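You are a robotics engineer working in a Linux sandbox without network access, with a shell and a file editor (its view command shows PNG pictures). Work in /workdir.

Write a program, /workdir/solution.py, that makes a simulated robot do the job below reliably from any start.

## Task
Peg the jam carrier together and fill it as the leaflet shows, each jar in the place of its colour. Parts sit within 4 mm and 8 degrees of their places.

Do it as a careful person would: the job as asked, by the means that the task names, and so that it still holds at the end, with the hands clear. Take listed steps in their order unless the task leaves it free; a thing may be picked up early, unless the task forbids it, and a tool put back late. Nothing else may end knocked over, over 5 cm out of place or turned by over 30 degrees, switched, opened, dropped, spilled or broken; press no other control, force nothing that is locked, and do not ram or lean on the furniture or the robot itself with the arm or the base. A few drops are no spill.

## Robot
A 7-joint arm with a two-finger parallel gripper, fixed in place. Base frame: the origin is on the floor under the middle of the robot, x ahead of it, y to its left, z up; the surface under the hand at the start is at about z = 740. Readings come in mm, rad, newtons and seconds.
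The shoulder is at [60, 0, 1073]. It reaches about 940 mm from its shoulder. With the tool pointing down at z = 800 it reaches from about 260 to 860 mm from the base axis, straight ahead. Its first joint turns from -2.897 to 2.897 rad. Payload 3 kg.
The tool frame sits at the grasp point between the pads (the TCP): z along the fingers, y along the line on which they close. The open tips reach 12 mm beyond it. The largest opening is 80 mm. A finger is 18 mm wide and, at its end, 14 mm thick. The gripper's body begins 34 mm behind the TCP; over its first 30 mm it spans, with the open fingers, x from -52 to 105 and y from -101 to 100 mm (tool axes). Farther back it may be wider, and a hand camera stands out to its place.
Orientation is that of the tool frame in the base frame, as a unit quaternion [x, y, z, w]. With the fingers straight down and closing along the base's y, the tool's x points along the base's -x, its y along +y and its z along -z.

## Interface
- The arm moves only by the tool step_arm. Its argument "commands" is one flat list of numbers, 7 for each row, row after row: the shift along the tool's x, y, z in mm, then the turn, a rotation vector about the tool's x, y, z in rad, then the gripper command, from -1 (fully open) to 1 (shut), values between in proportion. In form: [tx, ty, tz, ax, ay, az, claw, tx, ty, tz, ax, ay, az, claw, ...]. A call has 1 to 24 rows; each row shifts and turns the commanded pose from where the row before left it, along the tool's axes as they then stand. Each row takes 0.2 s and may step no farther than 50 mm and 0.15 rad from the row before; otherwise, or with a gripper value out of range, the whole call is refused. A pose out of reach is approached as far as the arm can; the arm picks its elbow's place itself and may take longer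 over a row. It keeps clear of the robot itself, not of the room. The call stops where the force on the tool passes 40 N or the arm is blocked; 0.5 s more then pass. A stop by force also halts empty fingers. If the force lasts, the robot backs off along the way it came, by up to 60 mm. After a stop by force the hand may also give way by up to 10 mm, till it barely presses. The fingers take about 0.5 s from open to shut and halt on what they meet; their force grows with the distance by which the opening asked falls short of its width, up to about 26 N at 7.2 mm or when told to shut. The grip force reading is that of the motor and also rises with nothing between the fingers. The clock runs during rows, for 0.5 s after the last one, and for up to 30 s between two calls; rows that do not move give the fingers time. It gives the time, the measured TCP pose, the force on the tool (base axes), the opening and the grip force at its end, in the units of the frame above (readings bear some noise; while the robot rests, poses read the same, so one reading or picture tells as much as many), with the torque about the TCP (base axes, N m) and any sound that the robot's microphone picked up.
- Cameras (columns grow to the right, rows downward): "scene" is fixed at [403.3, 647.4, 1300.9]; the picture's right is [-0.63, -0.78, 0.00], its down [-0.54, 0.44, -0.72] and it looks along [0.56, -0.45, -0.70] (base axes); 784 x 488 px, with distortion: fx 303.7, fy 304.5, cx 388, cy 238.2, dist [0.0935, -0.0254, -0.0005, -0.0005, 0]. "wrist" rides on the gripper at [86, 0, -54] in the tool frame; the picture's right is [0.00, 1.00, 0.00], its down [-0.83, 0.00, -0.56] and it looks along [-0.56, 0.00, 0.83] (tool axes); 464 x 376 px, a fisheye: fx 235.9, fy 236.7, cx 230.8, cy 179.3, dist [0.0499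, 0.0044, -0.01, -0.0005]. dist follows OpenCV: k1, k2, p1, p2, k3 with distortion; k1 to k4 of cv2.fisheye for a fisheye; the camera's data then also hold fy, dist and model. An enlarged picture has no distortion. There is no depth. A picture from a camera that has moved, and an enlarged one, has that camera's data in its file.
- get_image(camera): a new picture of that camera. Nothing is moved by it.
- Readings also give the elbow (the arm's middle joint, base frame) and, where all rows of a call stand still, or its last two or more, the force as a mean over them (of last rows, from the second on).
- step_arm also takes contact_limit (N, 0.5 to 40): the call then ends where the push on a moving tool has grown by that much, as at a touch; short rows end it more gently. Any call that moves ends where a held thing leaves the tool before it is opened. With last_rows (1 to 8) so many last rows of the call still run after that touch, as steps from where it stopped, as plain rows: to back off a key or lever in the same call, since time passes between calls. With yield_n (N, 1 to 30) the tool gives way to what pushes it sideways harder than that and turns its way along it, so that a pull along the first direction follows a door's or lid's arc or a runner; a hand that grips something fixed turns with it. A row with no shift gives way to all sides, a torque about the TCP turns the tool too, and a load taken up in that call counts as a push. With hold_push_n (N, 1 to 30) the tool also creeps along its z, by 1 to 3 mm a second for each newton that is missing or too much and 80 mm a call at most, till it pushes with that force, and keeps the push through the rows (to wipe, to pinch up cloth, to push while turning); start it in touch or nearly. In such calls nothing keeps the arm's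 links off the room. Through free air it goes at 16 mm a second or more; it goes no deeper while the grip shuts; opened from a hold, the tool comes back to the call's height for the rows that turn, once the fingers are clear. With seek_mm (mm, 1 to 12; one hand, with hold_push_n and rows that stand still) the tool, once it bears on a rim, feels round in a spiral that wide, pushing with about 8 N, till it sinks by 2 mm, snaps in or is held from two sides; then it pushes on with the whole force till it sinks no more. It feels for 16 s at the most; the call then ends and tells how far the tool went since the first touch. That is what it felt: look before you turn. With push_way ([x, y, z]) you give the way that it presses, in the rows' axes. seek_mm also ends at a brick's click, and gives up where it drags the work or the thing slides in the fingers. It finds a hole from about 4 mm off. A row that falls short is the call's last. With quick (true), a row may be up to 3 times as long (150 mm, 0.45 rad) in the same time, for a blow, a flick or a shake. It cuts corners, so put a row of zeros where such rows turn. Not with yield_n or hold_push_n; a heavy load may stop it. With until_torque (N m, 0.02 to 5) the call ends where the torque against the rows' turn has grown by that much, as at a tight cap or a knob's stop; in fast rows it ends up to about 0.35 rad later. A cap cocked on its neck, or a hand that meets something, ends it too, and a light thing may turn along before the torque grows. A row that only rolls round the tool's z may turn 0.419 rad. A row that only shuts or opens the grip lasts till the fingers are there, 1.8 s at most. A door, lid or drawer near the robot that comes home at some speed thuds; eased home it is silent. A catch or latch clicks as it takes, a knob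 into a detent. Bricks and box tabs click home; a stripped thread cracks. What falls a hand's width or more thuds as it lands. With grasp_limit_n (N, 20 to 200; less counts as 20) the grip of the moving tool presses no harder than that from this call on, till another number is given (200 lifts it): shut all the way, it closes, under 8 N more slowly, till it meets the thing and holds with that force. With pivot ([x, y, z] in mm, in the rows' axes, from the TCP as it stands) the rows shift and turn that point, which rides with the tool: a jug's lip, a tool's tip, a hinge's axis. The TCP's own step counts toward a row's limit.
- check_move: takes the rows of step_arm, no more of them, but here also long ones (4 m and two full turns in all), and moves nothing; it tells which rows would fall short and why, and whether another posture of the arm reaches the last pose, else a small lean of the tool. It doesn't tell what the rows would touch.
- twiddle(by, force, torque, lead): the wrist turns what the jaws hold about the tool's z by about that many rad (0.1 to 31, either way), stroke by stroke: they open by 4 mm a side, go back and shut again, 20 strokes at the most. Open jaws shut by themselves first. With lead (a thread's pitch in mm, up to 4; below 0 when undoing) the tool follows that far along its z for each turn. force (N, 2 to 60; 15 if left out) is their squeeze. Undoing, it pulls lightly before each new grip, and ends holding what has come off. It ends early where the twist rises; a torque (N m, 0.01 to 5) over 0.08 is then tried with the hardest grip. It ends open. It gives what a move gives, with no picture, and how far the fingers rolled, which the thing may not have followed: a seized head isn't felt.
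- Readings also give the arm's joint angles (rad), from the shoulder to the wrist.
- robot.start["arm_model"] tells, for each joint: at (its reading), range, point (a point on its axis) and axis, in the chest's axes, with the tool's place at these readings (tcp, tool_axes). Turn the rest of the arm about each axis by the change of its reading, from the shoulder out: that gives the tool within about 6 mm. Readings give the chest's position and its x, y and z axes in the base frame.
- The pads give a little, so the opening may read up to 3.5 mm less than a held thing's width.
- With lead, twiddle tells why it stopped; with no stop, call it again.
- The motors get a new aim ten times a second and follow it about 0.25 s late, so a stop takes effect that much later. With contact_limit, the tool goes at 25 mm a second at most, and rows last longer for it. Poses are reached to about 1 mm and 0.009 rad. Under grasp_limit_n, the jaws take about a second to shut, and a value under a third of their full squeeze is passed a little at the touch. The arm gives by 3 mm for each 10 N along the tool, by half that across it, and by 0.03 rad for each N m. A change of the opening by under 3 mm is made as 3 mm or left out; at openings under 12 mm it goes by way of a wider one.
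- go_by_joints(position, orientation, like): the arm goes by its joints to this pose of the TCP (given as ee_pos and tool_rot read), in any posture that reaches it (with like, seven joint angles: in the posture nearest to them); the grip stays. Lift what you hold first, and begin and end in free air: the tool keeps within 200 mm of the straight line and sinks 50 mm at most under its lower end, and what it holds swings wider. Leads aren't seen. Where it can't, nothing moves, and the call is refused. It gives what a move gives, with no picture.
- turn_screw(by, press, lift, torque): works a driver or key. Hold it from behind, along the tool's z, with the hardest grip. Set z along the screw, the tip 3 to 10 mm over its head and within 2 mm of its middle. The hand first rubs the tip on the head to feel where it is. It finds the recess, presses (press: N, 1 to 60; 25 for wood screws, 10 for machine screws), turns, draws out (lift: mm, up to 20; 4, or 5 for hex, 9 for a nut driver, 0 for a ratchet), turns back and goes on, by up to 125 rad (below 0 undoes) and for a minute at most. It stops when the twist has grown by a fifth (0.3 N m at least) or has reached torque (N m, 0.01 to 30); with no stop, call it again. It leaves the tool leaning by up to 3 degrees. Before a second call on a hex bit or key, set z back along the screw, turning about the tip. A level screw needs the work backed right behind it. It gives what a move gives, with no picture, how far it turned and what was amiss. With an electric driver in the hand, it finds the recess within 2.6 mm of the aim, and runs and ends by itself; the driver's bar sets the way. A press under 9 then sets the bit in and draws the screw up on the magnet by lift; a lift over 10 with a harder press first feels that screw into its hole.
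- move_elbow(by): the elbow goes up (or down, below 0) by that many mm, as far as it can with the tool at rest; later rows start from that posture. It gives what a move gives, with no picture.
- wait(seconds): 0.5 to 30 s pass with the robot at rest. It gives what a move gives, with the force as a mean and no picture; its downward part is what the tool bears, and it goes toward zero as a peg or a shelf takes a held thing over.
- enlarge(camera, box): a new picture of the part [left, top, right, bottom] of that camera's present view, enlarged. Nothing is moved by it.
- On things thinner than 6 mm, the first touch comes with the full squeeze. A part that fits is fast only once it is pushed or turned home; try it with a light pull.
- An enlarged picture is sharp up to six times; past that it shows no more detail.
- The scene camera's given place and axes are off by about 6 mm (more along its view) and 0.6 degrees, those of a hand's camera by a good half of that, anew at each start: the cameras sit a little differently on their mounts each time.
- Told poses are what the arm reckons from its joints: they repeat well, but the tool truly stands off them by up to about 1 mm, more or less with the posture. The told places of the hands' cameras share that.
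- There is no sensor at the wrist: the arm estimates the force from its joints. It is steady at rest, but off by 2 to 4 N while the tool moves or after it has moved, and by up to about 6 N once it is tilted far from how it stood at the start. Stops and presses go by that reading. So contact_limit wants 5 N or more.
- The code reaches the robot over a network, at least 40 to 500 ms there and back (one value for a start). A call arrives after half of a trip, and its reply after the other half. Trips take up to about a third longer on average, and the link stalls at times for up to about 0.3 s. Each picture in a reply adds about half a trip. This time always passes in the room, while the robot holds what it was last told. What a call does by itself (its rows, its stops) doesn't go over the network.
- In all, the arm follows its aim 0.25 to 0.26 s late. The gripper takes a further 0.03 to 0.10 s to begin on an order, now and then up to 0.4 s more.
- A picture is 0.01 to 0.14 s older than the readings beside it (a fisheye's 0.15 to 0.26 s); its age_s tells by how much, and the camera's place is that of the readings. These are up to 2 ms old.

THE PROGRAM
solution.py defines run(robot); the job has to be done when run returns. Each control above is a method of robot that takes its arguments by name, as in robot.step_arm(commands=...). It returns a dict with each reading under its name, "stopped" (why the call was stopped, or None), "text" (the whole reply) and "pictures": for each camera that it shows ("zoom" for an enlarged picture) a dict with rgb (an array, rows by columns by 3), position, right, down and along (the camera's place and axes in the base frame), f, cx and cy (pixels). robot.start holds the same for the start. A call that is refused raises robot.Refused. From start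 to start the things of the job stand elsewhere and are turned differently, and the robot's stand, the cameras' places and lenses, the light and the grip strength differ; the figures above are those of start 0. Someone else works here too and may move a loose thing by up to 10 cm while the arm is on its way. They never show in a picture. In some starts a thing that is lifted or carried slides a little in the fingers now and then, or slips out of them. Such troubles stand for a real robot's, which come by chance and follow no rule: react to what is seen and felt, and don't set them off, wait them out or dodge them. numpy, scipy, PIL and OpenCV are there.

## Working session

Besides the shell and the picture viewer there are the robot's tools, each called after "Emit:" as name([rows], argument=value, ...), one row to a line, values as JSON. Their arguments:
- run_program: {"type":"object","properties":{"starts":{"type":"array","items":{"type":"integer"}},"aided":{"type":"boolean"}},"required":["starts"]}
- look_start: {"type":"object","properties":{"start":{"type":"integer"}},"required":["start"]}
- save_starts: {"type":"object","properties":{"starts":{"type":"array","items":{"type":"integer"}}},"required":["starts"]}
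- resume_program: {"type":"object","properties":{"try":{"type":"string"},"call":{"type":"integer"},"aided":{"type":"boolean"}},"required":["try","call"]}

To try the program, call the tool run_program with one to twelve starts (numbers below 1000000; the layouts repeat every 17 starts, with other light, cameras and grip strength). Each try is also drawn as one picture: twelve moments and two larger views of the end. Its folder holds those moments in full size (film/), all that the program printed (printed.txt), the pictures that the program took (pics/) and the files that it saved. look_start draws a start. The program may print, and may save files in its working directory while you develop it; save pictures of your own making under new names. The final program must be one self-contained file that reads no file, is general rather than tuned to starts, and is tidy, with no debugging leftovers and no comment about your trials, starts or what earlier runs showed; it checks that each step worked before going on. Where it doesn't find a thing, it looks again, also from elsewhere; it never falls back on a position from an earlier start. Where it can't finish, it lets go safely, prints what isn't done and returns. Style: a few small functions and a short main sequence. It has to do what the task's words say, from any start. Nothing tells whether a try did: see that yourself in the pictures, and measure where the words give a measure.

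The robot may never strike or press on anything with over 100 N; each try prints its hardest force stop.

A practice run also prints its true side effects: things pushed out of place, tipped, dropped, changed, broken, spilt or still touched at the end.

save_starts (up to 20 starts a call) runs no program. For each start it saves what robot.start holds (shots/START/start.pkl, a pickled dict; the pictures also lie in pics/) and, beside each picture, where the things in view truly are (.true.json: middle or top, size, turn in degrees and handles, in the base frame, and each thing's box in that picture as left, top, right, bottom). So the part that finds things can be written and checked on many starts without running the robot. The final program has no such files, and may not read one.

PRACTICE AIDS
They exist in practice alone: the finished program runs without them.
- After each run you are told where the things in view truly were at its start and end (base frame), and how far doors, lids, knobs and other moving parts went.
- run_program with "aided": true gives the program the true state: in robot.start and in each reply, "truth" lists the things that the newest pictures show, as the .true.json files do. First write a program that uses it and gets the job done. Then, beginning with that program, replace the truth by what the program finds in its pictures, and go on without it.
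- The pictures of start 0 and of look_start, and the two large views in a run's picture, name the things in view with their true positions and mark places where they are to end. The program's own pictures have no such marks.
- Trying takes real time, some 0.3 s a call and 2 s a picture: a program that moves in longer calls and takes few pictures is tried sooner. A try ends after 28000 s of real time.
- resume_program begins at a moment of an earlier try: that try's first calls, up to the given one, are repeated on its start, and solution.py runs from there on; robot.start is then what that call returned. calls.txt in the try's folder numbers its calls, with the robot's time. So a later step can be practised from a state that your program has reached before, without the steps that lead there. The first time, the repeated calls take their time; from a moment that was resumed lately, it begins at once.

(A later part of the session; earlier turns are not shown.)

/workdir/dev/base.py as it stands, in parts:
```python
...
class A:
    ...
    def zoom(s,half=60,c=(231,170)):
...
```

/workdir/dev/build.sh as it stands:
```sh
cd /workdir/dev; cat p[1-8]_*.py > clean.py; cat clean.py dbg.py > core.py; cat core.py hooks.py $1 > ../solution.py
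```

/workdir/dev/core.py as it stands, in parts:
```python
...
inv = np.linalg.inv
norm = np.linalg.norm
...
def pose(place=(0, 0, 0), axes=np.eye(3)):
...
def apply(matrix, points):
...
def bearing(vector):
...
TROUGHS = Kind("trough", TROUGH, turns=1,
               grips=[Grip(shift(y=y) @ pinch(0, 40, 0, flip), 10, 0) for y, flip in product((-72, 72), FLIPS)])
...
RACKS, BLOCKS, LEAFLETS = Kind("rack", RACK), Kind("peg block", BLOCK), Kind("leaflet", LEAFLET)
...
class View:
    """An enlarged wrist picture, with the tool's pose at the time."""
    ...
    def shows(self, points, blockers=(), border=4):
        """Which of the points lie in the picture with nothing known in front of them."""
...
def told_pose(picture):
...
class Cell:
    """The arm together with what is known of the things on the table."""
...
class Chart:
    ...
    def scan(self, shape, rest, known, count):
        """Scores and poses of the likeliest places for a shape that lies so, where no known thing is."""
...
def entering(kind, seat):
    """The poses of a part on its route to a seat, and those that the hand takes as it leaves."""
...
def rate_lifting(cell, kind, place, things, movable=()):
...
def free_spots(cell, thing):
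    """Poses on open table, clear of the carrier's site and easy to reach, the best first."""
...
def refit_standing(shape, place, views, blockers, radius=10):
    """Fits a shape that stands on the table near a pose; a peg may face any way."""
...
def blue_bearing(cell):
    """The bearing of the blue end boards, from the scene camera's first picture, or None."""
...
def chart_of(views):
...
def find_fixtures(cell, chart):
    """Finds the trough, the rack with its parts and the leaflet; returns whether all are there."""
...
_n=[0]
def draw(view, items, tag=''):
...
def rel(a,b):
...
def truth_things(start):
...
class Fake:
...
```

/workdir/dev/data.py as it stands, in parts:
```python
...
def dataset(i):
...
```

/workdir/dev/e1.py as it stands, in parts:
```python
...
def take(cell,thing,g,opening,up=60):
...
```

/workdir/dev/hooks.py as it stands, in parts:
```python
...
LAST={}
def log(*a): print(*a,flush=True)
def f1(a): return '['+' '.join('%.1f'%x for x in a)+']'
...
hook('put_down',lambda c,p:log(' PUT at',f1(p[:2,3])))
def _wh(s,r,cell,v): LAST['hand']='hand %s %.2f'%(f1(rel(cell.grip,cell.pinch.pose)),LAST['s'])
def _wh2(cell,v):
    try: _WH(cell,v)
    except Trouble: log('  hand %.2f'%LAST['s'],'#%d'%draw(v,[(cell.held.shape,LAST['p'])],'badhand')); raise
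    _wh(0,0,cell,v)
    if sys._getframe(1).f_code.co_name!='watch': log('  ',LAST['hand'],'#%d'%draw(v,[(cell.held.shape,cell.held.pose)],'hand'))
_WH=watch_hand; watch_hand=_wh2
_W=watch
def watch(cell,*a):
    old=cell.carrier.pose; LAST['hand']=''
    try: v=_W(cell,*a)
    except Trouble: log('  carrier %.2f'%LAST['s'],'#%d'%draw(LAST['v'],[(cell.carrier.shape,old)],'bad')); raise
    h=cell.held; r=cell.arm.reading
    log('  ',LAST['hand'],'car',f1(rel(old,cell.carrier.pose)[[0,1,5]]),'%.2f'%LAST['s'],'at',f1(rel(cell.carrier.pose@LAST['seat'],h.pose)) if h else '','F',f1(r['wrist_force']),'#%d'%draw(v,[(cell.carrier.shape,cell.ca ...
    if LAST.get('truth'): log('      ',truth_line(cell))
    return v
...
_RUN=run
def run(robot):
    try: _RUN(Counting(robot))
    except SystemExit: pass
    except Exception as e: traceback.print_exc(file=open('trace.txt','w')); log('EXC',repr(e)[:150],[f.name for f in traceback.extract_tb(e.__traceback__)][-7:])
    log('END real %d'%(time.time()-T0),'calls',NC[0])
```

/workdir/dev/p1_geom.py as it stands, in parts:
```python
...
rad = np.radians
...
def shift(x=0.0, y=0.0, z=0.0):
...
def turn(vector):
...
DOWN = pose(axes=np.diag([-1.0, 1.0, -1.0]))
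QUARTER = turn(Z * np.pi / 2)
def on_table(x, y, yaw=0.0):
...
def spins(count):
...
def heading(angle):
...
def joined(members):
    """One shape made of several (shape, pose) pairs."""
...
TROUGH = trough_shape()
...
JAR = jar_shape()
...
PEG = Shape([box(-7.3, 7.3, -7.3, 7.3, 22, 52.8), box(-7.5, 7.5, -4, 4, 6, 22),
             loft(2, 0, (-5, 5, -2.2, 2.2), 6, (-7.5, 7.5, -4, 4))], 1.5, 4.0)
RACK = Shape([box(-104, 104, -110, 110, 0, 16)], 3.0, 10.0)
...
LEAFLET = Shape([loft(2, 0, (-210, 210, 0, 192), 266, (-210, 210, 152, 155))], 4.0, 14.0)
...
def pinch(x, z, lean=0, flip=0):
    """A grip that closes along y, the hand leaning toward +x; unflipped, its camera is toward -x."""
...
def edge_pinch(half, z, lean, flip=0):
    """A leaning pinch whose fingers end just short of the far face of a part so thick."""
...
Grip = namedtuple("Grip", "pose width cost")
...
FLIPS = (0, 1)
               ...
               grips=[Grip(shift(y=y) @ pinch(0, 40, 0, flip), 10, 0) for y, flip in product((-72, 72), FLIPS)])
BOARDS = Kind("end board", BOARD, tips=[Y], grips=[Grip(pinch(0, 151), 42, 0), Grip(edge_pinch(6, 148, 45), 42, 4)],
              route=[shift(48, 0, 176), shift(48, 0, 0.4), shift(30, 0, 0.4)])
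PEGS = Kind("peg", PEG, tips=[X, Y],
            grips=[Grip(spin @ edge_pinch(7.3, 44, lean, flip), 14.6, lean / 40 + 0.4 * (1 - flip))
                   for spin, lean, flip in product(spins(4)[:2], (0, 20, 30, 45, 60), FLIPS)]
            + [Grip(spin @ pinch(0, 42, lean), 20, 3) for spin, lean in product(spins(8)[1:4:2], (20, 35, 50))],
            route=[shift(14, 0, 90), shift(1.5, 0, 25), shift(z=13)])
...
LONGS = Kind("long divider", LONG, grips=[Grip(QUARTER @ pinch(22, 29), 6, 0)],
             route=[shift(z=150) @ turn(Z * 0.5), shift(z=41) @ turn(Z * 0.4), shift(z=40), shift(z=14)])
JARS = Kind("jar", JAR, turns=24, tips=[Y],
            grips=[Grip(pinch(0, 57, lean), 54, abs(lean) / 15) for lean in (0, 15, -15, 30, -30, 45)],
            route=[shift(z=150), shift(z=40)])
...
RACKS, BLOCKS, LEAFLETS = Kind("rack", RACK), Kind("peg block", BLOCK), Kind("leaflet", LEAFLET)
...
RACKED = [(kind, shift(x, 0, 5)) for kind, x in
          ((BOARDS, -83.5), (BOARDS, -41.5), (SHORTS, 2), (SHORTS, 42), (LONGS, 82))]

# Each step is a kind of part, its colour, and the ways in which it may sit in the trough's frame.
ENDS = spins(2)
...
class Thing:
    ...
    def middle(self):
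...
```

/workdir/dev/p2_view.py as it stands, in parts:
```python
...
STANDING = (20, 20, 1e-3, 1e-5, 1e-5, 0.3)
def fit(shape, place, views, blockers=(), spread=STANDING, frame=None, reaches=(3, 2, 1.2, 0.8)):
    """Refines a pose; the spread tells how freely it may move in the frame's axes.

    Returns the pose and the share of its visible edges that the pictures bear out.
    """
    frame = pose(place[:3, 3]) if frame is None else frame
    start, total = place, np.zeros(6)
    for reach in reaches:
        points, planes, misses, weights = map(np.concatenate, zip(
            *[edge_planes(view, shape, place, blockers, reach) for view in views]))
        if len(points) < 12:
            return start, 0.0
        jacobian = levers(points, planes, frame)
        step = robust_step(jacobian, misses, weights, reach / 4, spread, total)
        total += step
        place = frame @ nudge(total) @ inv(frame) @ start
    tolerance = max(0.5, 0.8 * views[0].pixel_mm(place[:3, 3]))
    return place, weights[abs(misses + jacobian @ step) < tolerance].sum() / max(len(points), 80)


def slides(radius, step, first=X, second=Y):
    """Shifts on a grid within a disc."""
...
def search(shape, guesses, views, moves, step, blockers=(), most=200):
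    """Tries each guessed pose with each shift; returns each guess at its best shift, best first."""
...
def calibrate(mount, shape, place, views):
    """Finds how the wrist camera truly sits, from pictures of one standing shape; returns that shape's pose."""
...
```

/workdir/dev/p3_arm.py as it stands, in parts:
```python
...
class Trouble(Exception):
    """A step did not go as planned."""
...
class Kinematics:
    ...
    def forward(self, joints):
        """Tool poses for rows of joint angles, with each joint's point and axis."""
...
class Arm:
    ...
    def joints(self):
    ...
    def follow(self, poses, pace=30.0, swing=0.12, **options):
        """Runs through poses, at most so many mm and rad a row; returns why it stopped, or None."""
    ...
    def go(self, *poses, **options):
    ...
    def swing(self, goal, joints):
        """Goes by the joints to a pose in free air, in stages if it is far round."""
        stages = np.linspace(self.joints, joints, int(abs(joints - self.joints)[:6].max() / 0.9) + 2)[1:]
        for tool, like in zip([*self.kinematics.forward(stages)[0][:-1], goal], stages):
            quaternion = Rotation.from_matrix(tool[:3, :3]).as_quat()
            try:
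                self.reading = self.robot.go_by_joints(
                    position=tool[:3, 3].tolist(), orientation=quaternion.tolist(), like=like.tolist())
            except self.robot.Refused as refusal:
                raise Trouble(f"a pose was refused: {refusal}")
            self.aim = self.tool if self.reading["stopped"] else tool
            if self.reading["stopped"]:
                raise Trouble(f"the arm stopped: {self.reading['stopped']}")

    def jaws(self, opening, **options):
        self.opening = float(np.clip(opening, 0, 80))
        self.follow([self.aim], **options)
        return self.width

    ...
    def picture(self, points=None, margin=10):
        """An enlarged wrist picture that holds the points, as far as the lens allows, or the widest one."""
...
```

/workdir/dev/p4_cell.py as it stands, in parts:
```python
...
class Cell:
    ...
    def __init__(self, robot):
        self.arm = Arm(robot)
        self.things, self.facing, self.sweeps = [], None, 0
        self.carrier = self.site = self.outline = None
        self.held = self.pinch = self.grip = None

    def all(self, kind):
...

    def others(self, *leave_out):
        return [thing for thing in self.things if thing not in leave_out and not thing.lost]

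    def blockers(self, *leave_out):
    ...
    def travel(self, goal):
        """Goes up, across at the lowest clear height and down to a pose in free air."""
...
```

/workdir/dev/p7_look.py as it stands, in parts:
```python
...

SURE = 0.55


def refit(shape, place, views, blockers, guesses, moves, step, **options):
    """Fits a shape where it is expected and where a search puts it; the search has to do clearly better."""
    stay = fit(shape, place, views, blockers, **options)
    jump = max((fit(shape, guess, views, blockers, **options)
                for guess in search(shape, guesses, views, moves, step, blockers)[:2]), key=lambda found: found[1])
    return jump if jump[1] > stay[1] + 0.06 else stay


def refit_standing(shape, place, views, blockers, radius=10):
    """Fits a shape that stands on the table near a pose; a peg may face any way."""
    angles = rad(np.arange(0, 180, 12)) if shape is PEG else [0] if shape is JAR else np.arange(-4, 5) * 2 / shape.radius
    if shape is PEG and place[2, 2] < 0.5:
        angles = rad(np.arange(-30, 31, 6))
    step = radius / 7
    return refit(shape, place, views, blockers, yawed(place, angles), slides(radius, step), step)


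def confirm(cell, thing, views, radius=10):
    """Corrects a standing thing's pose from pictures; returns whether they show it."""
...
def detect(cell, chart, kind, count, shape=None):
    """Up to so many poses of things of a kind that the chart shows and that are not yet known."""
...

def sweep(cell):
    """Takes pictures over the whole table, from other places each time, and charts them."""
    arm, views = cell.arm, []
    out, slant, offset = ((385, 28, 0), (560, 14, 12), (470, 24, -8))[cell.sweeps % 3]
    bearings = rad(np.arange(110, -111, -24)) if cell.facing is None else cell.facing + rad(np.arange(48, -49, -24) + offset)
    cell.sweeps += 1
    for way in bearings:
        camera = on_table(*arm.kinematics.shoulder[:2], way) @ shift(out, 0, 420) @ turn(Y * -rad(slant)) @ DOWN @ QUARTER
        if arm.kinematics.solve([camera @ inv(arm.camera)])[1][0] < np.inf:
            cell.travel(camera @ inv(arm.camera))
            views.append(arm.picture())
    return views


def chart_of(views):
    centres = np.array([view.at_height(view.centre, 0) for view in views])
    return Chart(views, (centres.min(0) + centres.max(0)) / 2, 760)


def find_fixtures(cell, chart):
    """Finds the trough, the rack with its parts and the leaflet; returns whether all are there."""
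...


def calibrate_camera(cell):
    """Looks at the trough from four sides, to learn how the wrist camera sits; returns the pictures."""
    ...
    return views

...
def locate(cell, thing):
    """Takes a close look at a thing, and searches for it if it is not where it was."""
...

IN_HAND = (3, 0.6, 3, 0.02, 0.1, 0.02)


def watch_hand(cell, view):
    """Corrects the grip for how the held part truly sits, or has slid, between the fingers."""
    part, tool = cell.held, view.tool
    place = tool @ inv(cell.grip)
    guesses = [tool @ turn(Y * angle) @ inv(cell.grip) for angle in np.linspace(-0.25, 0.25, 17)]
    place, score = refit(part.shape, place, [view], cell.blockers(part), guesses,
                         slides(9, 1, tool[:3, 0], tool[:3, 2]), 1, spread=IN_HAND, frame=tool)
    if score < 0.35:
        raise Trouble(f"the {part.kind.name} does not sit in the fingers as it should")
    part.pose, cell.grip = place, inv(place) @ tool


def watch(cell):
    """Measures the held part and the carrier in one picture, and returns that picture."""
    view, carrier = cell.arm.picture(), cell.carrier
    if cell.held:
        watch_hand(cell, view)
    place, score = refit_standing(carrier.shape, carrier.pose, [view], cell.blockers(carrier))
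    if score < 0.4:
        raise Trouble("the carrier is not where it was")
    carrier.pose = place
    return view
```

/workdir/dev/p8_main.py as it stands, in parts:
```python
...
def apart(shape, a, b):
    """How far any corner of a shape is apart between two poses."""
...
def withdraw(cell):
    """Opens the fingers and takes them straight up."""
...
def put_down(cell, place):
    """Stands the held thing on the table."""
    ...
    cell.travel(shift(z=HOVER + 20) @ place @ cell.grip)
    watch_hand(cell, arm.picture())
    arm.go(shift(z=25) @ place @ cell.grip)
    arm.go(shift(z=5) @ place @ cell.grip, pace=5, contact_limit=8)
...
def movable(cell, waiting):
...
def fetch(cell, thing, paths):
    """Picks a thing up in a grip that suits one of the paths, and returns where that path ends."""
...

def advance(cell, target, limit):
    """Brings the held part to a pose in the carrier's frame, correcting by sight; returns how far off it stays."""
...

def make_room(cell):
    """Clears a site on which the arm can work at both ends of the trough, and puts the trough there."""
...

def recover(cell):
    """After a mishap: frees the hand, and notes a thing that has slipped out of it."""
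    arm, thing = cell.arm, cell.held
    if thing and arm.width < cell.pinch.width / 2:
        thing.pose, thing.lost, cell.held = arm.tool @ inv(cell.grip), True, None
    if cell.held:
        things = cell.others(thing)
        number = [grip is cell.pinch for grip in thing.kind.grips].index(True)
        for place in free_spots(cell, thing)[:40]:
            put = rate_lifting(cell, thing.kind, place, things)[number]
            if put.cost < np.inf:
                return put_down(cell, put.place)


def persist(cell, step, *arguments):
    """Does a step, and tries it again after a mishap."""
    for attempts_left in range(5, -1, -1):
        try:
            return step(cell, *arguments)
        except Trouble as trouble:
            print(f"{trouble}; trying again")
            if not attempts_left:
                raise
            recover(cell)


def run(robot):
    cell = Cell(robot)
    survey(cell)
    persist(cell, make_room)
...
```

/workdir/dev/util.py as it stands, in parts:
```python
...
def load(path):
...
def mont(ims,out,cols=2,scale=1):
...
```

```bash
cd /workdir/dev; sh build.sh; export OMP_NUM_THREADS=1 OPENBLAS_NUM_THREADS=1; cat > t17.py <<'E'
import core
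from data import *
from util import load
def views_of(run,cell,n=None):
    out=[]
    for f in sorted(glob.glob(f'/workdir/runs/{run}/pics/*zoom.png'))[:n]:
        p=load(f); out.append(View(p,told_pose(p)@inv(cell.arm.camera),80,cell.arm.mount))
    return out
if __name__=='__main__':
  for i in (15,16,0):
    cell=Cell(Fake(i)); V=views_of(f'017_start{i}',cell,5); T=truth_things(dataset(i)); chart=chart_of(V)
    for kind in (TROUGHS,RACKS):
        tr=[t for t in T if t.kind is kind][0]
        for merit,place in chart.scan(kind.shape,pose(),[],4):
            views=[v for v in V if v.shows(apply(place,kind.shape.corners[::3])).any()]
            p,s=refit_standing(kind.shape,place,views,[])
            print(i,kind.name,'%.2f %.2f'%(merit,s),rel(tr.pose,p)[[0,1,5]],[round(refit_standing(kind.shape,place,[v],[])[1],2) for v in views])
    print(find_fixtures(cell,chart),len(cell.things))
    mont([v.rgb for v in V],f'/tmp/s{i}.jpg',5,.7)
E
python3 t17.py
```

```text
15 trough 0.73 0.47 [ 0.1 -2.3  0. ] [np.float32(0.82), np.float32(0.66), np.float32(0.7), np.float32(0.7), np.float32(0.78)]
15 trough 0.49 0.22 [-305.8  -56.1  -86.7] [np.float32(0.22), np.float32(0.21), np.float32(0.25), np.float32(0.22)]
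15 trough 0.45 0.20 [-323.    -9.2  -94.2] [np.float32(0.23), np.float32(0.25), np.float32(0.21), np.float32(0.19)]
15 trough 0.44 0.25 [-312.4   12.9   90.9] [np.float32(0.3), np.float32(0.25), np.float32(0.3), np.float32(0.34)]
15 rack 0.68 0.53 [ 3.7 -2.8 -0.2] [np.float32(0.6), np.float32(0.62), np.float32(0.66), np.float32(0.58)]
15 rack 0.55 0.33 [350.   47.6 171.5] [np.float32(0.25), np.float32(0.51), np.float32(0.61), np.float32(0.54), np.float32(0.58)]
15 rack 0.53 0.38 [ 3.2 28.2  0.1] [np.float32(0.32), np.float32(0.49), np.float32(0.47)]
15 rack 0.53 0.40 [-396.8   67.1   -7.1] [np.float32(0.51), np.float32(0.33)]
False 0
16 trough 0.72 0.50 [  -3.4   -0.8 -179.7] [np.float32(0.63), np.float32(0.61), np.float32(0.73), np.float32(0.77), np.float32(0.75)]
16 trough 0.45 0.18 [-294.3  -18.2  -85.4] [np.float32(0.2), np.float32(0.19), np.float32(0.22)]
16 trough 0.44 0.17 [-244.4  -64.   -89.8] [np.float32(0.18), np.float32(0.2), np.float32(0.22), np.float32(0.35)]
16 trough 0.44 0.19 [-243.9 -109.6   78.8] [np.float32(0.16), np.float32(0.19), np.float32(0.19), np.float32(0.34)]
16 rack 0.65 0.46 [-477.4   63.9    1.3] [np.float32(0.52), np.float32(0.13)]
16 rack 0.61 0.34 [   0.6   -0.3 -178.4] [np.float32(0.49), np.float32(0.54), np.float32(0.69), np.float32(0.66)]
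16 rack 0.55 0.43 [-476.6   28.5 -178.5] [np.float32(0.48), np.float32(0.11)]
16 rack 0.52 0.24 [ 268.7   79.3 -178.5] [np.float32(0.38), np.float32(0.43), np.float32(0.41), np.float32(0.41), np.float32(0.35)]
False 0
0 trough 0.68 0.49 [ 6.5 -6.1 -0.2] [np.float32(0.81), np.float32(0.83), np.float32(0.76), np.float32(0.78), np.float32(0.76)]
0 trough 0.47 0.34 [-300.4  -48.3  -89.4] [np.float32(0.33), np.float32(0.37), np.float32(0.34)]
0 trough 0.45 0.31 [-294.4   24.2   92.3] [np.float32(0.4), np.float32(0.31), np.float32(0.37)]
0 trough 0.43 0.32 [-296.9   -3.   -87.1] [np.float32(0.34), np.float32(0.31), np.float32(0.33)]
0 rack 0.60 0.61 [10.2 -4.3 -0.6] [np.float32(0.86), np.float32(0.84), np.float32(0.82)]
0 rack 0.55 0.52 [-21.3  -4.2 178.9] [np.float32(0.72), np.float32(0.66), np.float32(0.53)]
0 rack 0.54 0.37 [ 332.2  107.7 -178.1] [np.float32(0.57), np.float32(0.63), np.float32(0.56), np.float32(0.46), np.float32(0.45)]
0 rack 0.53 0.48 [ 764.4 -218.3   93. ] [np.float32(0.13), np.float32(0.47), np.float32(0.63)]
False 1
```

```bash
cd /workdir/dev; grep -n "line\|^    [a-z]" ../runs/017_start3/printed.txt | tail -24 | cut -c1-140; python3 - <<'E'
from t17 import *
for i in range(17):
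    cell=Cell(Fake(i)); b=blue_bearing(cell); T=truth_things(dataset(i)); S=cell.arm.kinematics.shoulder
    bs=[np.degrees(bearing(t.middle-S)) for t in T]
    print(i,'facing %.0f'%(np.degrees(b)-38),'things %.0f..%.0f'%(min(bs),max(bs)),'trough %.0f r %.0f'%[(np.degrees(bearing(t.middle-S)),norm((t.middle-S)[:2])) for t in T if t.kind is TROUGHS][0])
E
```

```text
2:  File "solution.py", line 635, in swing
3:    self.reading = self.robot.go_by_joints(
7:  File "solution.py", line 1440, in g
20:  File "solution.py", line 1446, in run
21:    try: _RUN(Counting(robot))
23:  File "solution.py", line 1345, in run
24:    survey(cell)
26:  File "solution.py", line 1384, in g
27:    r=f(*a,**k)
28:  File "solution.py", line 1082, in survey
29:    while not find_fixtures(cell, chart_of(views := views + sweep(cell))):
31:  File "solution.py", line 1023, in sweep
32:    cell.travel(camera @ inv(arm.camera))
34:  File "solution.py", line 748, in travel
35:    arm.swing(end, last)
37:  File "solution.py", line 638, in swing
38:    raise Trouble(f"a pose was refused: {refusal}")
0 facing 8 things -25..49 trough 11 r 532
1 facing 24 things -10..71 trough 25 r 704
2 facing 40 things 1..87 trough 44 r 639
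3 facing 64 things 42..104 trough 67 r 639
4 facing 35 things -9..82 trough 29 r 542
5 facing 29 things -1..72 trough 30 r 537
6 facing 41 things 7..84 trough 36 r 597
7 facing 42 things -4..87 trough 45 r 537
8 facing 38 things -7..84 trough 28 r 581
9 facing 42 things -7..84 trough 36 r 480
10 facing 50 things 15..90 trough 44 r 562
11 facing 39 things 11..83 trough 40 r 536
12 facing 55 things 6..94 trough 53 r 471
13 facing -8 things -42..36 trough -5 r 619
14 facing 38 things 4..77 trough 34 r 511
15 facing 46 things -9..86 trough 38 r 496
16 facing 21 things -1..68 trough 22 r 530
```

```bash
cd /workdir; grep -n "look\|REFIND\|found\|hover\|trying\|PICK" runs/017_start7/printed.txt | cut -c1-110 | sed -n 1,60p | tail -42; grep -n "look\|hover" runs/017_start6/printed.txt | cut -c1-110 | head -20
```

```text
5:  look end board  [-0.7 0.1 0.0 -0.0 -0.0 -0.0] 0.90 #0
6:PICK end board  grip 0 cost 0.0 at [158.6 593.3] call 30
7:  hover 0.89 #1
19:  look end board  [-0.6 -0.2 -0.0 0.0 0.0 -0.5] 0.89 #10
20:PICK end board  grip 0 cost 0.0 at [130.0 623.4] call 71
21:  hover 0.89 #11
35:  look peg  [0.8 1.0 -0.0 0.0 0.0 4.4] 0.69 #22
36:PICK peg  grip 2 cost 2.2 at [550.6 498.8] call 118
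37:  hover 0.87 #23
47:the peg does not sit in the fingers as it should; trying again
50:  look peg  [0.2 -1.1 -0.0 -0.0 0.0 -2.1] 0.82 #32
51:  look jar purple [0.5 0.4 0.0 0.0 0.0 0.0] 0.86 #33
52:PICK jar purple grip 0 cost 0.0 at [443.5 191.2] call 168
53:  hover 0.86 #34
57:  look peg  [-1.0 0.3 -0.0 -0.0 0.0 -1.3] 0.75 #36
58:PICK peg  grip 3 cost 2.0 at [548.8 132.8] call 193
59:  hover 0.86 #37
65:the peg did not go in; trying again
68:  look peg  [0.3 -0.5 -0.0 0.0 -0.0 1.4] 0.60 #43
69:PICK peg  grip 3 cost 1.9 at [512.9 132.2] call 233
70:  hover 0.81 #44
81:the peg did not go in; trying again
84:  look peg  [0.3 0.5 -0.0 0.0 -0.0 0.5] 0.53 #54
85:REFIND peg
86:  found [512.6 131.0 740.0 -0.0 -0.0 11.8]
87:  look peg  [0.9 0.2 -0.0 -0.0 0.0 4.8] 0.55 #55
88:REFIND peg
89:  found [513.0 131.0 740.0 -0.0 -0.0 10.7]
90:  look peg  [-0.0 0.2 -0.0 -0.0 0.0 5.9] 0.53 #56
91:I cannot make out the peg; trying again
92:  look peg  [1.5 0.7 -0.0 -0.0 -0.0 16.7] 0.55 #57
93:PICK peg  grip 3 cost 1.9 at [534.1 573.1] call 314
94:  hover 0.85 #58
102:the peg did not go in; trying again
105:  look peg  [0.3 -5.5 0.0 -0.0 -0.0 133.6] 0.18 #66
106:REFIND peg
107:  found [510.1 130.8 747.5 118.7 16.8 -118.7]
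108:  look peg  [0.0 0.2 -1.0 0.4 0.0 0.0] 0.77 #67
109:  look peg  [0.0 0.1 0.1 0.0 0.0 0.0] 0.77 #68
110:I find no way to shift the peg; trying again
5:  look end board  [-0.4 0.4 -0.0 0.0 -0.0 -0.2] 0.94 #0
7:  hover 0.91 #1
20:  look end board  [-0.3 0.2 -0.0 -0.0 0.0 -0.4] 0.93 #11
22:  hover 0.89 #12
33:  look peg  [0.4 0.7 -0.0 0.0 0.0 5.3] 0.71 #20
35:  hover 0.88 #21
48:  look peg  [-0.7 0.1 -0.0 0.0 -0.0 -0.1] 0.88 #31
50:  hover 0.86 #32
59:  look peg  [-1.7 0.1 -0.0 0.0 -0.0 -0.1] 0.86 #38
61:  hover 0.84 #39
70:  look peg  [-1.2 0.9 -0.0 0.0 -0.0 -0.1] 0.87 #45
72:  hover 0.85 #46
83:  look peg  [-1.4 0.1 -0.0 0.0 -0.0 -0.2] 0.88 #54
85:  hover 0.85 #55
94:  look peg  [-2.0 0.1 -0.0 -0.0 0.0 -1.1] 0.83 #61
96:  hover 0.77 #62
```

```bash
cd /workdir; cat > dev/m.py <<'E'
import cv2,numpy as np,sys
run=sys.argv[1]; ns=sys.argv[2:]; cols=min(3,len(ns)) if len(ns)!=4 else 2; s=480 if len(ns)>2 else 690
ims=[cv2.resize(cv2.imread(f'/workdir/runs/{run}/dbg_{int(n):03d}.jpg'),(s,s),interpolation=cv2.INTER_AREA) for n in ns]
while len(ims)%cols: ims.append(ims[0]*0)
cv2.imwrite('/tmp/a.jpg',np.vstack([np.hstack(ims[i:i+cols]) for i in range(0,len(ims),cols)]))
E
python3 dev/m.py 017_start7 22 54 57
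```

```text
(no output)
```

View /tmp/a.jpg

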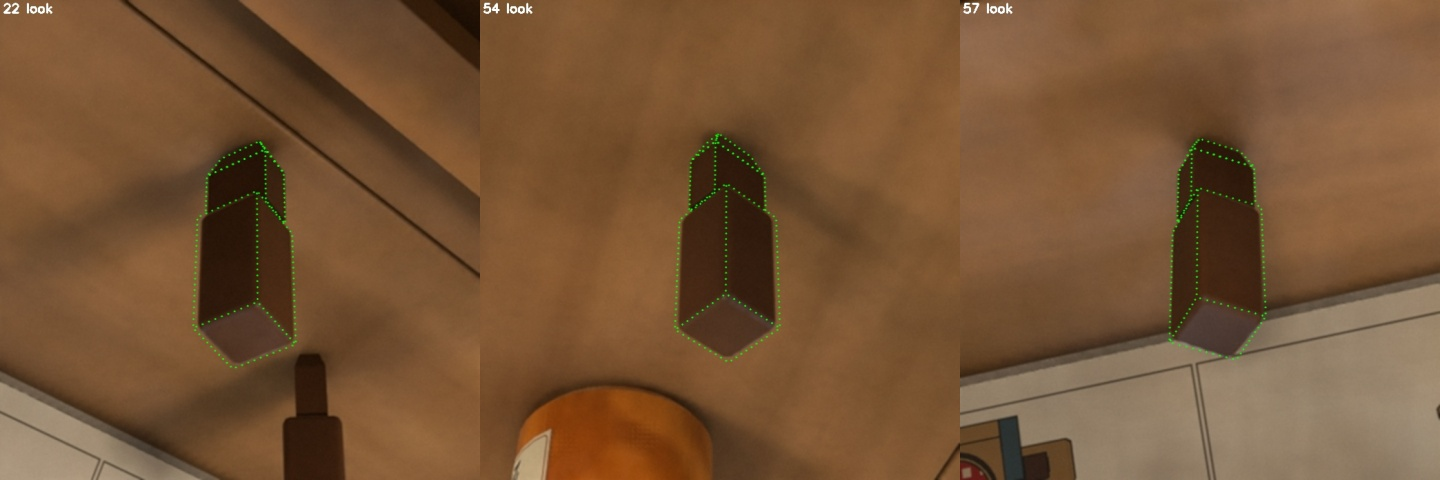

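```bash
cd /workdir/dev; cp -r p?_*.py old/ ; python3 - <<'E'
import re
def sub(f,a,b):
    s=open(f).read(); assert s.count(a)==1,(f,a,s.count(a)); open(f,'w').write(s.replace(a,b))
def between(f,a,b,new):
    s=open(f).read(); i=s.index(a); j=s.index(b,i) if b else len(s); open(f,'w').write(s[:i]+new+s[j:])
sub('p2_view.py','max(0.5, 0.8 * views[0]','max(0.8, 0.8 * views[0]')
# grips for lying parts
sub('p1_geom.py','Grip(edge_pinch(6, 148, 45), 42, 4)','Grip(edge_pinch(6, 148, 45, 1), 42, 4),\n                                            Grip(edge_pinch(6, 148, 68), 42, 5)')
sub('p1_geom.py','''            grips=[Grip(spin @ edge_pinch(7.3, 44, lean, flip), 14.6, lean / 40 + 0.4 * (1 - flip))
                   for spin, lean, flip in product(spins(4)[:2], (0, 20, 30, 45, 60), FLIPS)]
''','''            grips=[Grip(spin @ edge_pinch(7.3, 44, lean, flip), 14.6, lean / 40 + 0.4 * (1 - flip))
                   for spin, (lean, flip) in product(spins(4)[:2], [*product((0, 20, 30, 41), FLIPS), (55, 0), (68, 0)])]
''')
sub('p1_geom.py','for lean in (0, 15, -15, 30, -30, 45)]','for lean in (0, 15, -15, 30, -30, -45, 62)]')
sub('p1_geom.py','''(LONGS, 82))]
''','''(LONGS, 82))]
FULL_RACK = joined([(RACK, pose())] + [(kind.shape, slot) for kind, slot in RACKED])
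''')
between('p3_arm.py','            except self.robot.Refused as refusal:','    def jaws(','''            except self.robot.Refused:
                self.go(*self.kinematics.forward(np.linspace(self.joints, like, 10))[0][1:-1], tool)
            self.aim = self.tool if self.reading["stopped"] else tool
            if self.reading["stopped"]:
                raise Trouble(f"the arm stopped: {self.reading['stopped']}")

''')
between('p7_look.py','def refit(','def refit_standing','''def refit(shape, place, views, blockers, guesses, moves, step, spreads=(STANDING, STANDING), frame=None):
    """Fits a shape where it is expected and where a search puts it; the search has to do clearly better."""
    stay = fit(shape, place, views, blockers, spreads[0], frame)
    jump = max((fit(shape, guess, views, blockers, spreads[1], frame)
                for guess in search(shape, guesses, views, moves, step, blockers)[:2]), key=lambda found: found[1])
    return jump if jump[1] > max(stay[1] + 0.08, SURE) else stay


''')
sub('p7_look.py','SURE = 0.55\n','SURE = 0.55\nFIRM = (0.3, 0.3, 0.3, 0.003, 0.003, 0.003)\nSLID = (3, 0.6, 3, 0.02, 0.1, 0.02)\n')
between('p7_look.py','def sweep(','def chart_of','''def sweep(cell):
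    """Takes pictures over the whole table, from other places each time."""
    arm, views = cell.arm, []
    out, slant, offset = ((385, 28, 0), (560, 14, 12), (470, 24, -8))[cell.sweeps % 3]
    ways = np.arange(-110, 111, 24) if cell.facing is None else np.degrees(cell.facing) + offset + np.arange(-48, 49, 24)
    ways = rad(np.clip(ways, -110, 110))
    cell.sweeps += 1
    for way in ways if arm.joints[0] < ways.mean() else ways[::-1]:
        camera = on_table(*arm.kinematics.shoulder[:2], way) @ shift(out, 0, 420) @ turn(Y * -rad(slant)) @ DOWN @ QUARTER
        with suppress(Trouble):
            cell.travel(camera @ inv(arm.camera))
            views.append(arm.picture())
    return views


''')
between('p7_look.py','def find_fixtures','def calibrate_camera','''def find_trough(cell, views):
    """Finds the trough, and by it roughly how the wrist camera sits; returns whether it is there."""
    for _, place in chart_of(views).scan(TROUGH, pose(), [], 2):
        cell.arm.mount.pose = pose()
        showing = [view for view in views if view.shows(apply(place, TROUGH.corners)).mean() > 0.7]
        if showing:
            place, score = fit(TROUGH, calibrate(cell.arm.mount, TROUGH, place, showing), showing)
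            toward_purple = heading(bearing(place[:3, 3] - cell.arm.kinematics.shoulder) - rad(135))
            cell.carrier = Thing(TROUGHS, place @ ENDS[int(place[:3, 0] @ toward_purple < 0)])
            if score > SURE:
                return True
    return False


def find_fixtures(cell, views):
    """Finds the trough, the rack with its parts and the leaflet; returns whether all are there."""
    cell.things, shoulder = [], cell.arm.kinematics.shoulder
    if not find_trough(cell, views):
        return False
    cell.things = [cell.carrier]
    racks = detect(cell, chart_of(views), RACKS, 1, FULL_RACK)
    guesses = [on_table(*cell.carrier.middle[:2], bearing(cell.carrier.middle - shoulder) - np.pi / 2)
               @ shift(x, y) @ turn(Z * rad(yaw)) for x in (-200, 0, 200) for y in (120, 280) for yaw in range(-40, 41, 2)]
    leaflet = search(LEAFLET, guesses, views, slides(130, 7), 7, most=100)[0]
    leaflet, score = fit(LEAFLET, leaflet, views, reaches=(8, 6, 4, 3, 2))
    for rack in racks:
        cell.things += [Thing(RACKS, rack), *[Thing(kind, rack @ slot) for kind, slot in RACKED], Thing(LEAFLETS, leaflet)]
        cell.facing = bearing(apply(rack, (-62, 0, 0)) - shoulder) - rad(38)
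    return bool(racks) and score > 0.4


''')
sub('p7_look.py','while not find_fixtures(cell, chart_of(views := views + sweep(cell))):','while not find_fixtures(cell, views := views + sweep(cell)):')
between('p7_look.py','IN_HAND = ',None,'''def watch_hand(cell, view):
    """Corrects the grip for how the held part sits, or has slid, between the fingers; returns whether it is seen."""
    part, tool = cell.held, view.tool
    if not cell.holds():
        raise Trouble(f"the {part.kind.name} has slipped out of the fingers")
    guesses = [tool @ turn(Y * angle) @ inv(cell.grip) for angle in np.linspace(-0.3, 0.3, 21)]
    place, score = refit(part.shape, tool @ inv(cell.grip), [view], cell.blockers(part), guesses,
                         slides(12, 1, tool[:3, 0], tool[:3, 2]), 1, (FIRM, SLID), tool)
    if score > SURE:
        part.pose, cell.grip = place, inv(place) @ tool
    return score > SURE


def watch(cell):
    """Measures the held part and the carrier in one picture, and returns that picture."""
    view, carrier = cell.arm.picture(), cell.carrier
    if cell.held:
        watch_hand(cell, view)
    place, score = refit_standing(carrier.shape, carrier.pose, [view], cell.blockers(carrier))
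    if score < 0.7:
        place, score = refit_standing(carrier.shape, place, [view], cell.blockers(carrier), 30)
    if score < SURE:
        carrier.lost = True
        raise Trouble("the carrier is not where it was")
    carrier.pose = place
    return view
''')
sub('p7_look.py','''    angles = rad(np.arange(0, 180, 12)) if shape is PEG else [0] if shape is JAR else np.arange(-4, 5) * 2 / shape.radius
    if shape is PEG and place[2, 2] < 0.5:
        angles = rad(np.arange(-30, 31, 6))
    step = radius / 7
''','''    step = radius / 7
    angles = [0] if shape is JAR else np.arange(-5, 6) * 1.4 * step / shape.radius
    if shape is PEG and place[2, 2] > 0.5:
        angles = rad(np.arange(0, 180, 12))
''')
sub('p4_cell.py','''    def others(self''','''    def holds(self):
        return abs(self.arm.width - self.pinch.width) < 4

    def others(self''')
between('p8_main.py','def advance(','def make_room','''def advance(cell, target):
    """Brings the held part to a pose in the carrier's frame, correcting by sight; returns whether it got there."""
    arm, part = cell.arm, cell.held
    for limit in (10, 16, 24):
        aim = cell.carrier.pose @ target @ cell.grip @ inv(arm.tool) @ arm.aim
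        stopped = arm.follow([aim], pace=5, contact_limit=limit)
        watch(cell)
        miss = apart(part.shape, part.pose, cell.carrier.pose @ target)
        if miss < 1.2 or stopped and miss > 8:
            break
    return miss < 2.5


def back_out(cell):
    """Takes the held part back along the way by which it went into the carrier."""
    ways, cell.trail = cell.trail[::-1], []
    cell.arm.follow([cell.carrier.pose @ way @ cell.grip for way in ways], pace=6, contact_limit=25)


def insert(cell, seat):
    """Takes the held part along its route into a seat; where it sticks, backs out and aims afresh."""
    route = [seat @ way for way in cell.held.kind.route]
    cell.travel(cell.carrier.pose @ route[0] @ cell.grip)
    for _ in range(3):
        watch(cell)
        cell.arm.go(cell.carrier.pose @ route[0] @ cell.grip)
        for last, target in zip(route, route[1:]):
            cell.trail.append(last)
            if not advance(cell, target):
                break
        else:
            cell.trail = []
            return
        back_out(cell)
    raise Trouble(f"the {cell.held.kind.name} did not go in")


def seat_error(cell, kind, seat, view):
    """How far a part that should be in a seat is off it, by one picture."""
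    place = cell.carrier.pose @ seat
    found, score = fit(kind.shape, place, [view], cell.blockers(), (2, 2, 2, 0.02, 0.02, 0.02))
    return apart(kind.shape, place, found) if score > 0.4 else np.inf


def install(cell, kind, colour, seats):
    """One step of the leaflet: fetches the handiest part of a kind and seats it."""
    carrier = cell.carrier

    def effort(thing):
        takes = rate_lifting(cell, kind, thing.pose, cell.others(thing), movable(cell, ()))
        distance = norm(thing.middle - apply(carrier.pose @ seats[0], kind.shape.middle))
        return 99 * thing.lost + min(20, *(take.cost for take in takes)) + distance / 100

    if carrier.lost:
        locate(cell, carrier)
    part = min((thing for thing in cell.all(kind) if thing.colour == colour), key=effort)
    cell.site.pose = start = carrier.pose
    seat = inv(start) @ fetch(cell, part, [entering(kind, start @ seat) for seat in seats])
    insert(cell, seat)
    withdraw(cell)
    view = watch(cell)
    cell.things.remove(part)
    error = seat_error(cell, kind, seat, view)
    carrier.shape = joined([(carrier.shape, pose()), (kind.shape, seat)])
    return error


''')
sub('p4_cell.py','self.things, self.facing, self.sweeps = [], None, 0','self.things, self.trail, self.facing, self.sweeps = [], [], None, 0')
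between('p8_main.py','def recover(','def run(','''def recover(cell):
    """After a mishap: frees the hand, and notes a thing that has slipped out of it."""
    arm, thing = cell.arm, cell.held
    if thing and not cell.holds():
        thing.pose, thing.lost, cell.held, cell.trail = arm.tool @ inv(cell.grip), True, None, []
    if cell.held:
        back_out(cell)
        things = cell.others(thing)
        number = [grip is cell.pinch for grip in thing.kind.grips].index(True)
        for place in free_spots(cell, thing)[:40]:
            put = rate_lifting(cell, thing.kind, place, things)[number]
            if put.cost < np.inf:
                return put_down(cell, put.place)
        raise Trouble(f"there is no room to put the {thing.kind.name} down")


def persist(cell, step, *arguments):
    """Does a step, and tries it again after a mishap."""
    for attempts_left in range(6, -1, -1):
        try:
            recover(cell)
            return step(cell, *arguments)
        except Trouble as trouble:
            if not attempts_left:
                raise
            print(f"{trouble}; trying again")


''')
sub('p8_main.py','''    watch_hand(cell, arm.picture())
''','''    watch_hand(cell, arm.picture())
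''')
s=open('hooks.py').read()
i=s.index('def _wh(s,r'); j=s.index('_W=watch\n')
s=s[:i]+'''def _wh2(cell,v):
    dump(cell,v); r=_WH(cell,v)
    LAST['hand']='hand %s %.2f'%(f1(rel(cell.grip,cell.pinch.pose)),LAST['s'])
    if sys._getframe(1).f_code.co_name!='watch': log('  ',LAST['hand'],'#%d'%draw(v,[(cell.held.shape,LAST['p'])],'hand'))
    return r
def dump(cell,v):
    pickle.dump(dict(view={k:x for k,x in v.__dict__.items() if k not in('tones','hand')},width=cell.arm.width,grip=cell.grip,pinch=cell.pinch and cell.pinch.pose,
        things=[(t.kind.name,t.pose,t.colour,t.lost) for t in cell.things],held=cell.things.index(cell.held) if cell.held else None,seated=list(LAST.get('seated',[])),truth=LAST.get('truth')),open('v%03d.pkl'%_n[0],'wb'))
_WH=watch_hand; watch_hand=_wh2
'''+s[j:]
s=s.replace("    old=cell.carrier.pose; LAST['hand']=''\n","    old=cell.carrier.pose; LAST['hand']=''\n")
open('hooks.py','w').write(s)
E
sh build.sh; export OMP_NUM_THREADS=1 OPENBLAS_NUM_THREADS=1; cat > t18.py <<'E'
from t17 import *
for i in map(int,sys.argv[1:]):
    d=dataset(i); T=truth_things(d); cell=Cell(Fake(i)); V=d['survey']; t0=time.time()
    for v in V: v.mount=cell.arm.mount
    sc=[]; f0=core.fit
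    def f(*a,**k):
        r=f0(*a,**k); sc.append((a[0],r[1])); return r
    core.fit=f; ok=find_fixtures(cell,V); core.fit=f0
    err=lambda t:min([norm((t.pose-u.pose)[:2,3]) for u in T if u.kind is t.kind]+[999])
    print(i,ok,[round(err(t)) for t in cell.things[:7]],rel(d['mount'].pose,cell.arm.mount.pose),['%.2f'%max([s for a,s in sc if a is sh]+[0]) for sh in (TROUGH,FULL_RACK,LEAFLET)],round(time.time()-t0),flush=True)
E
python3 t18.py 0 1 2 3 4 5 6 7 8 > /tmp/o1 2>&1 & python3 t18.py 9 10 11 12 13 14 15 16 > /tmp/o2 2>&1; wait; cat /tmp/o1 /tmp/o2
```

```text
0 True [2, 4, 3, 3, 3, 3, 3] [-1.7  1.1 -0.1  0.  -0.   0.1] ['0.81', '0.92', '0.72'] 16
1 True [0, 1, 1, 1, 0, 1, 1] [ 1.1 -0.6  0.8 -0.1 -0.1 -0.1] ['0.77', '0.79', '0.62'] 16
2 True [2, 2, 1, 2, 2, 1, 2] [-2.8  2.   0.1  0.1  0.2 -0.1] ['0.79', '0.84', '0.70'] 17
3 True [2, 1, 2, 1, 1, 1, 1] [ 0.5  1.4  0.   0.1 -0.1  0. ] ['0.79', '0.87', '0.74'] 16
4 True [1, 0, 0, 0, 0, 0, 0] [-0.  -0.3 -0.3 -0.2 -0.2  0.2] ['0.76', '0.91', '0.77'] 17
5 True [3, 2, 2, 2, 2, 1, 2] [-1.  -0.2 -0.2 -0.2 -0.1  0.3] ['0.78', '0.91', '0.77'] 19
6 True [0, 0, 1, 1, 1, 1, 0] [ 1.4 -0.1  0.3 -0.1 -0.  -0. ] ['0.76', '0.89', '0.66'] 17
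7 True [1, 2, 2, 2, 2, 2, 2] [ 1.7  0.  -0.5 -0.1 -0.  -0. ] ['0.74', '0.85', '0.76'] 16
8 True [2, 2, 2, 2, 2, 2, 2] [-1.1  0.7  0.4  0.1 -0.   0. ] ['0.83', '0.92', '0.80'] 17
9 True [1, 1, 1, 0, 0, 1, 1] [-0.3  0.5  0.5 -0.  -0.   0.2] ['0.83', '0.90', '0.77'] 14
10 True [2, 2, 3, 2, 2, 2, 2] [-0.  -0.9 -0.1 -0.3 -0.1  0.3] ['0.80', '0.90', '0.85'] 14
11 True [0, 1, 0, 0, 1, 1, 0] [ 0.8 -0.4 -0.3 -0.1 -0.1  0.3] ['0.84', '0.92', '0.79'] 15
12 True [2, 2, 2, 2, 2, 2, 2] [ 0.9  0.2  0.2 -0.1  0.1 -0.1] ['0.76', '0.90', '0.72'] 15
13 True [1, 1, 1, 1, 2, 1, 1] [ 1.3  1.6  0.3  0.1  0.  -0. ] ['0.77', '0.86', '0.78'] 16
14 True [2, 1, 2, 1, 1, 1, 1] [-0.6 -0.2 -0.1 -0.1 -0.2  0.2] ['0.79', '0.92', '0.68'] 17
15 True [1, 1, 1, 1, 1, 1, 1] [-0.8 -0.2 -0.4 -0.1 -0.  -0. ] ['0.83', '0.93', '0.67'] 16
16 True [3, 2, 1, 1, 2, 2, 2] [ 1.2 -1.4 -0.1 -0.2  0.2  0. ] ['0.77', '0.88', '0.72'] 17
```

```bash
cd /workdir/dev; export OMP_NUM_THREADS=1 OPENBLAS_NUM_THREADS=1; sed -i 's/core.calibrate_camera=lambda c:d\[.cal.\]/core.calibrate_camera=lambda c:(setattr(c.carrier,"pose",calibrate(c.arm.mount,TROUGH,c.carrier.pose,d["cal"])),[setattr(v,"mount",c.arm.mount) for v in d["cal"]],d["cal"])[2]/; s/for v in V: v.mount=cell.arm.mount/for v in V+d["cal"]: v.mount=cell.arm.mount/' t13.py; python3 t13.py 0 1 2 3 4 5 6 7 8 > /tmp/o1 2>&1 & python3 t13.py 9 10 11 12 13 14 15 16 > /tmp/o2 2>&1; wait; cat /tmp/o1 /tmp/o2 | tr -d "',"
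```

```text
0 [tro0 rac1 end1 end1 sho2 sho1 lon1 jarp348 jarp147 jaro211 jarr1 jaro1 jarr1 han1 peg2 peg4 peg1 peg3 peg1 peg1] 1 34
1 [tro1 rac2 end1 end1 sho1 sho2 lon1 jarp91 jaro0 jaro100 jarp244 jarr0 jarr2 han1 peg2 peg2 peg2 peg2 peg2 peg1] 1 34
2 [tro2 rac1 end1 end0 sho1 sho1 lon1 jarp252 jarp161 jaro119 jarr1 jaro3 jarr2 han1 peg1 peg2 peg1 peg2 peg1 peg27] 1 39
3 [tro2 rac1 end2 end1 sho1 sho2 lon2 jarp109 jaro2 jarr2 jarr3 jarp196 jaro149 han2 peg2 peg2 peg2 peg2 peg1 peg2] 1 31
4 [tro1 rac2 end2 end2 sho1 sho2 lon2 jarp221 jarp124 jaro126 jarr2 jaro3 jarr5 han1 peg2 peg2 peg1 peg1 peg3 peg1] 1 32
5 [tro1 rac0 end1 end1 sho1 sho1 lon1 jarp169 jarr2 jaro126 jarr2 jarp129 jaro3 han1 peg2 peg2 peg2 peg3 peg2 peg2] 1 35
6 [tro1 rac2 end2 end2 sho2 sho2 lon2 jaro257 jarp166 jarr1 jaro1 jarp151 jarr1 han1 peg3 peg2 peg1 peg4 peg1 peg2] 1 35
7 [tro0 rac2 end1 end1 sho2 sho2 lon1 jarp295 jarr3 jarp173 jarr1 jaro2 jaro125 han2 peg2 peg1 peg1 peg3 peg2 peg5] 1 35
8 [tro1 rac1 end1 end1 sho1 sho1 lon1 jaro240 jarp199 jarp138 jaro0 jarr0 jarr1 han1 peg1 peg1 peg2 peg2 peg1 peg2] 1 35
9 [tro2 rac1 end0 end1 sho2 sho1 lon1 jaro238 jarp138 jarp143 jaro4 jarr2 jarr3 han2 peg2 peg2 peg2 peg4 peg4 peg2] 1 32
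10 [tro1 rac1 end1 end1 sho2 sho2 lon1 jaro89 jaro3 jarr2 jarp160 jarr1 jarp167 han1 peg3 peg3 peg3 peg2 peg2 peg0] 1 31
11 [tro0 rac0 end0 end1 sho2 sho1 lon1 jarr1 jaro123 jarp121 jarp197 jarr2 jaro1 han1 peg4 peg2 peg1 peg1 peg2 peg2] 1 32
12 [tro1 rac0 end0 end0 sho1 sho1 lon1 jarr0 jarp153 jarr1 jaro122 jarp89 jaro3 han1 peg1 peg3 peg3 peg0 peg3 LOST] 1 49
13 [tro1 rac1 end1 end1 sho2 sho1 lon2 jaro1 jarp129 jarp92 jarr0 jarr2 jaro129 han1 peg2 peg2 peg3 peg1 peg2 peg2] 1 31
14 [tro0 rac1 end1 end1 sho1 sho1 lon1 jaro162 jarr2 jarp147 jaro2 jarp241 jarr2 han1 peg0 peg2 peg2 peg1 peg1 peg1] 1 33
15 [tro1 rac1 end0 end0 sho1 sho0 lon1 jaro206 jarp115 jarp112 jarr2 jaro2 jarr1 han1 peg1 peg1 peg1 peg1 peg0 peg1] 1 32
16 [tro1 rac1 end1 end1 sho0 sho1 lon1 jaro1 jarp90 jarr1 jaro114 jarr0 jarp252 han1 peg1 peg1 peg2 peg1 peg1 peg1] 1 34
```

```bash
cd /workdir/dev; sed -i "s|^def log(\*a): print(\*a,flush=True)|import builtins\ndef log(*a): builtins.print(*a,file=open('log.txt','a'))\ndef print(*a,**k): log('!!',*a); builtins.print(LAST.get('n'),*a,flush=True)|" hooks.py; sed -i "s|; log('EXC'|; print('EXC'|; s|    log('END real|    print('END real|" hooks.py; sh build.sh
```

```text
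(no output)
```

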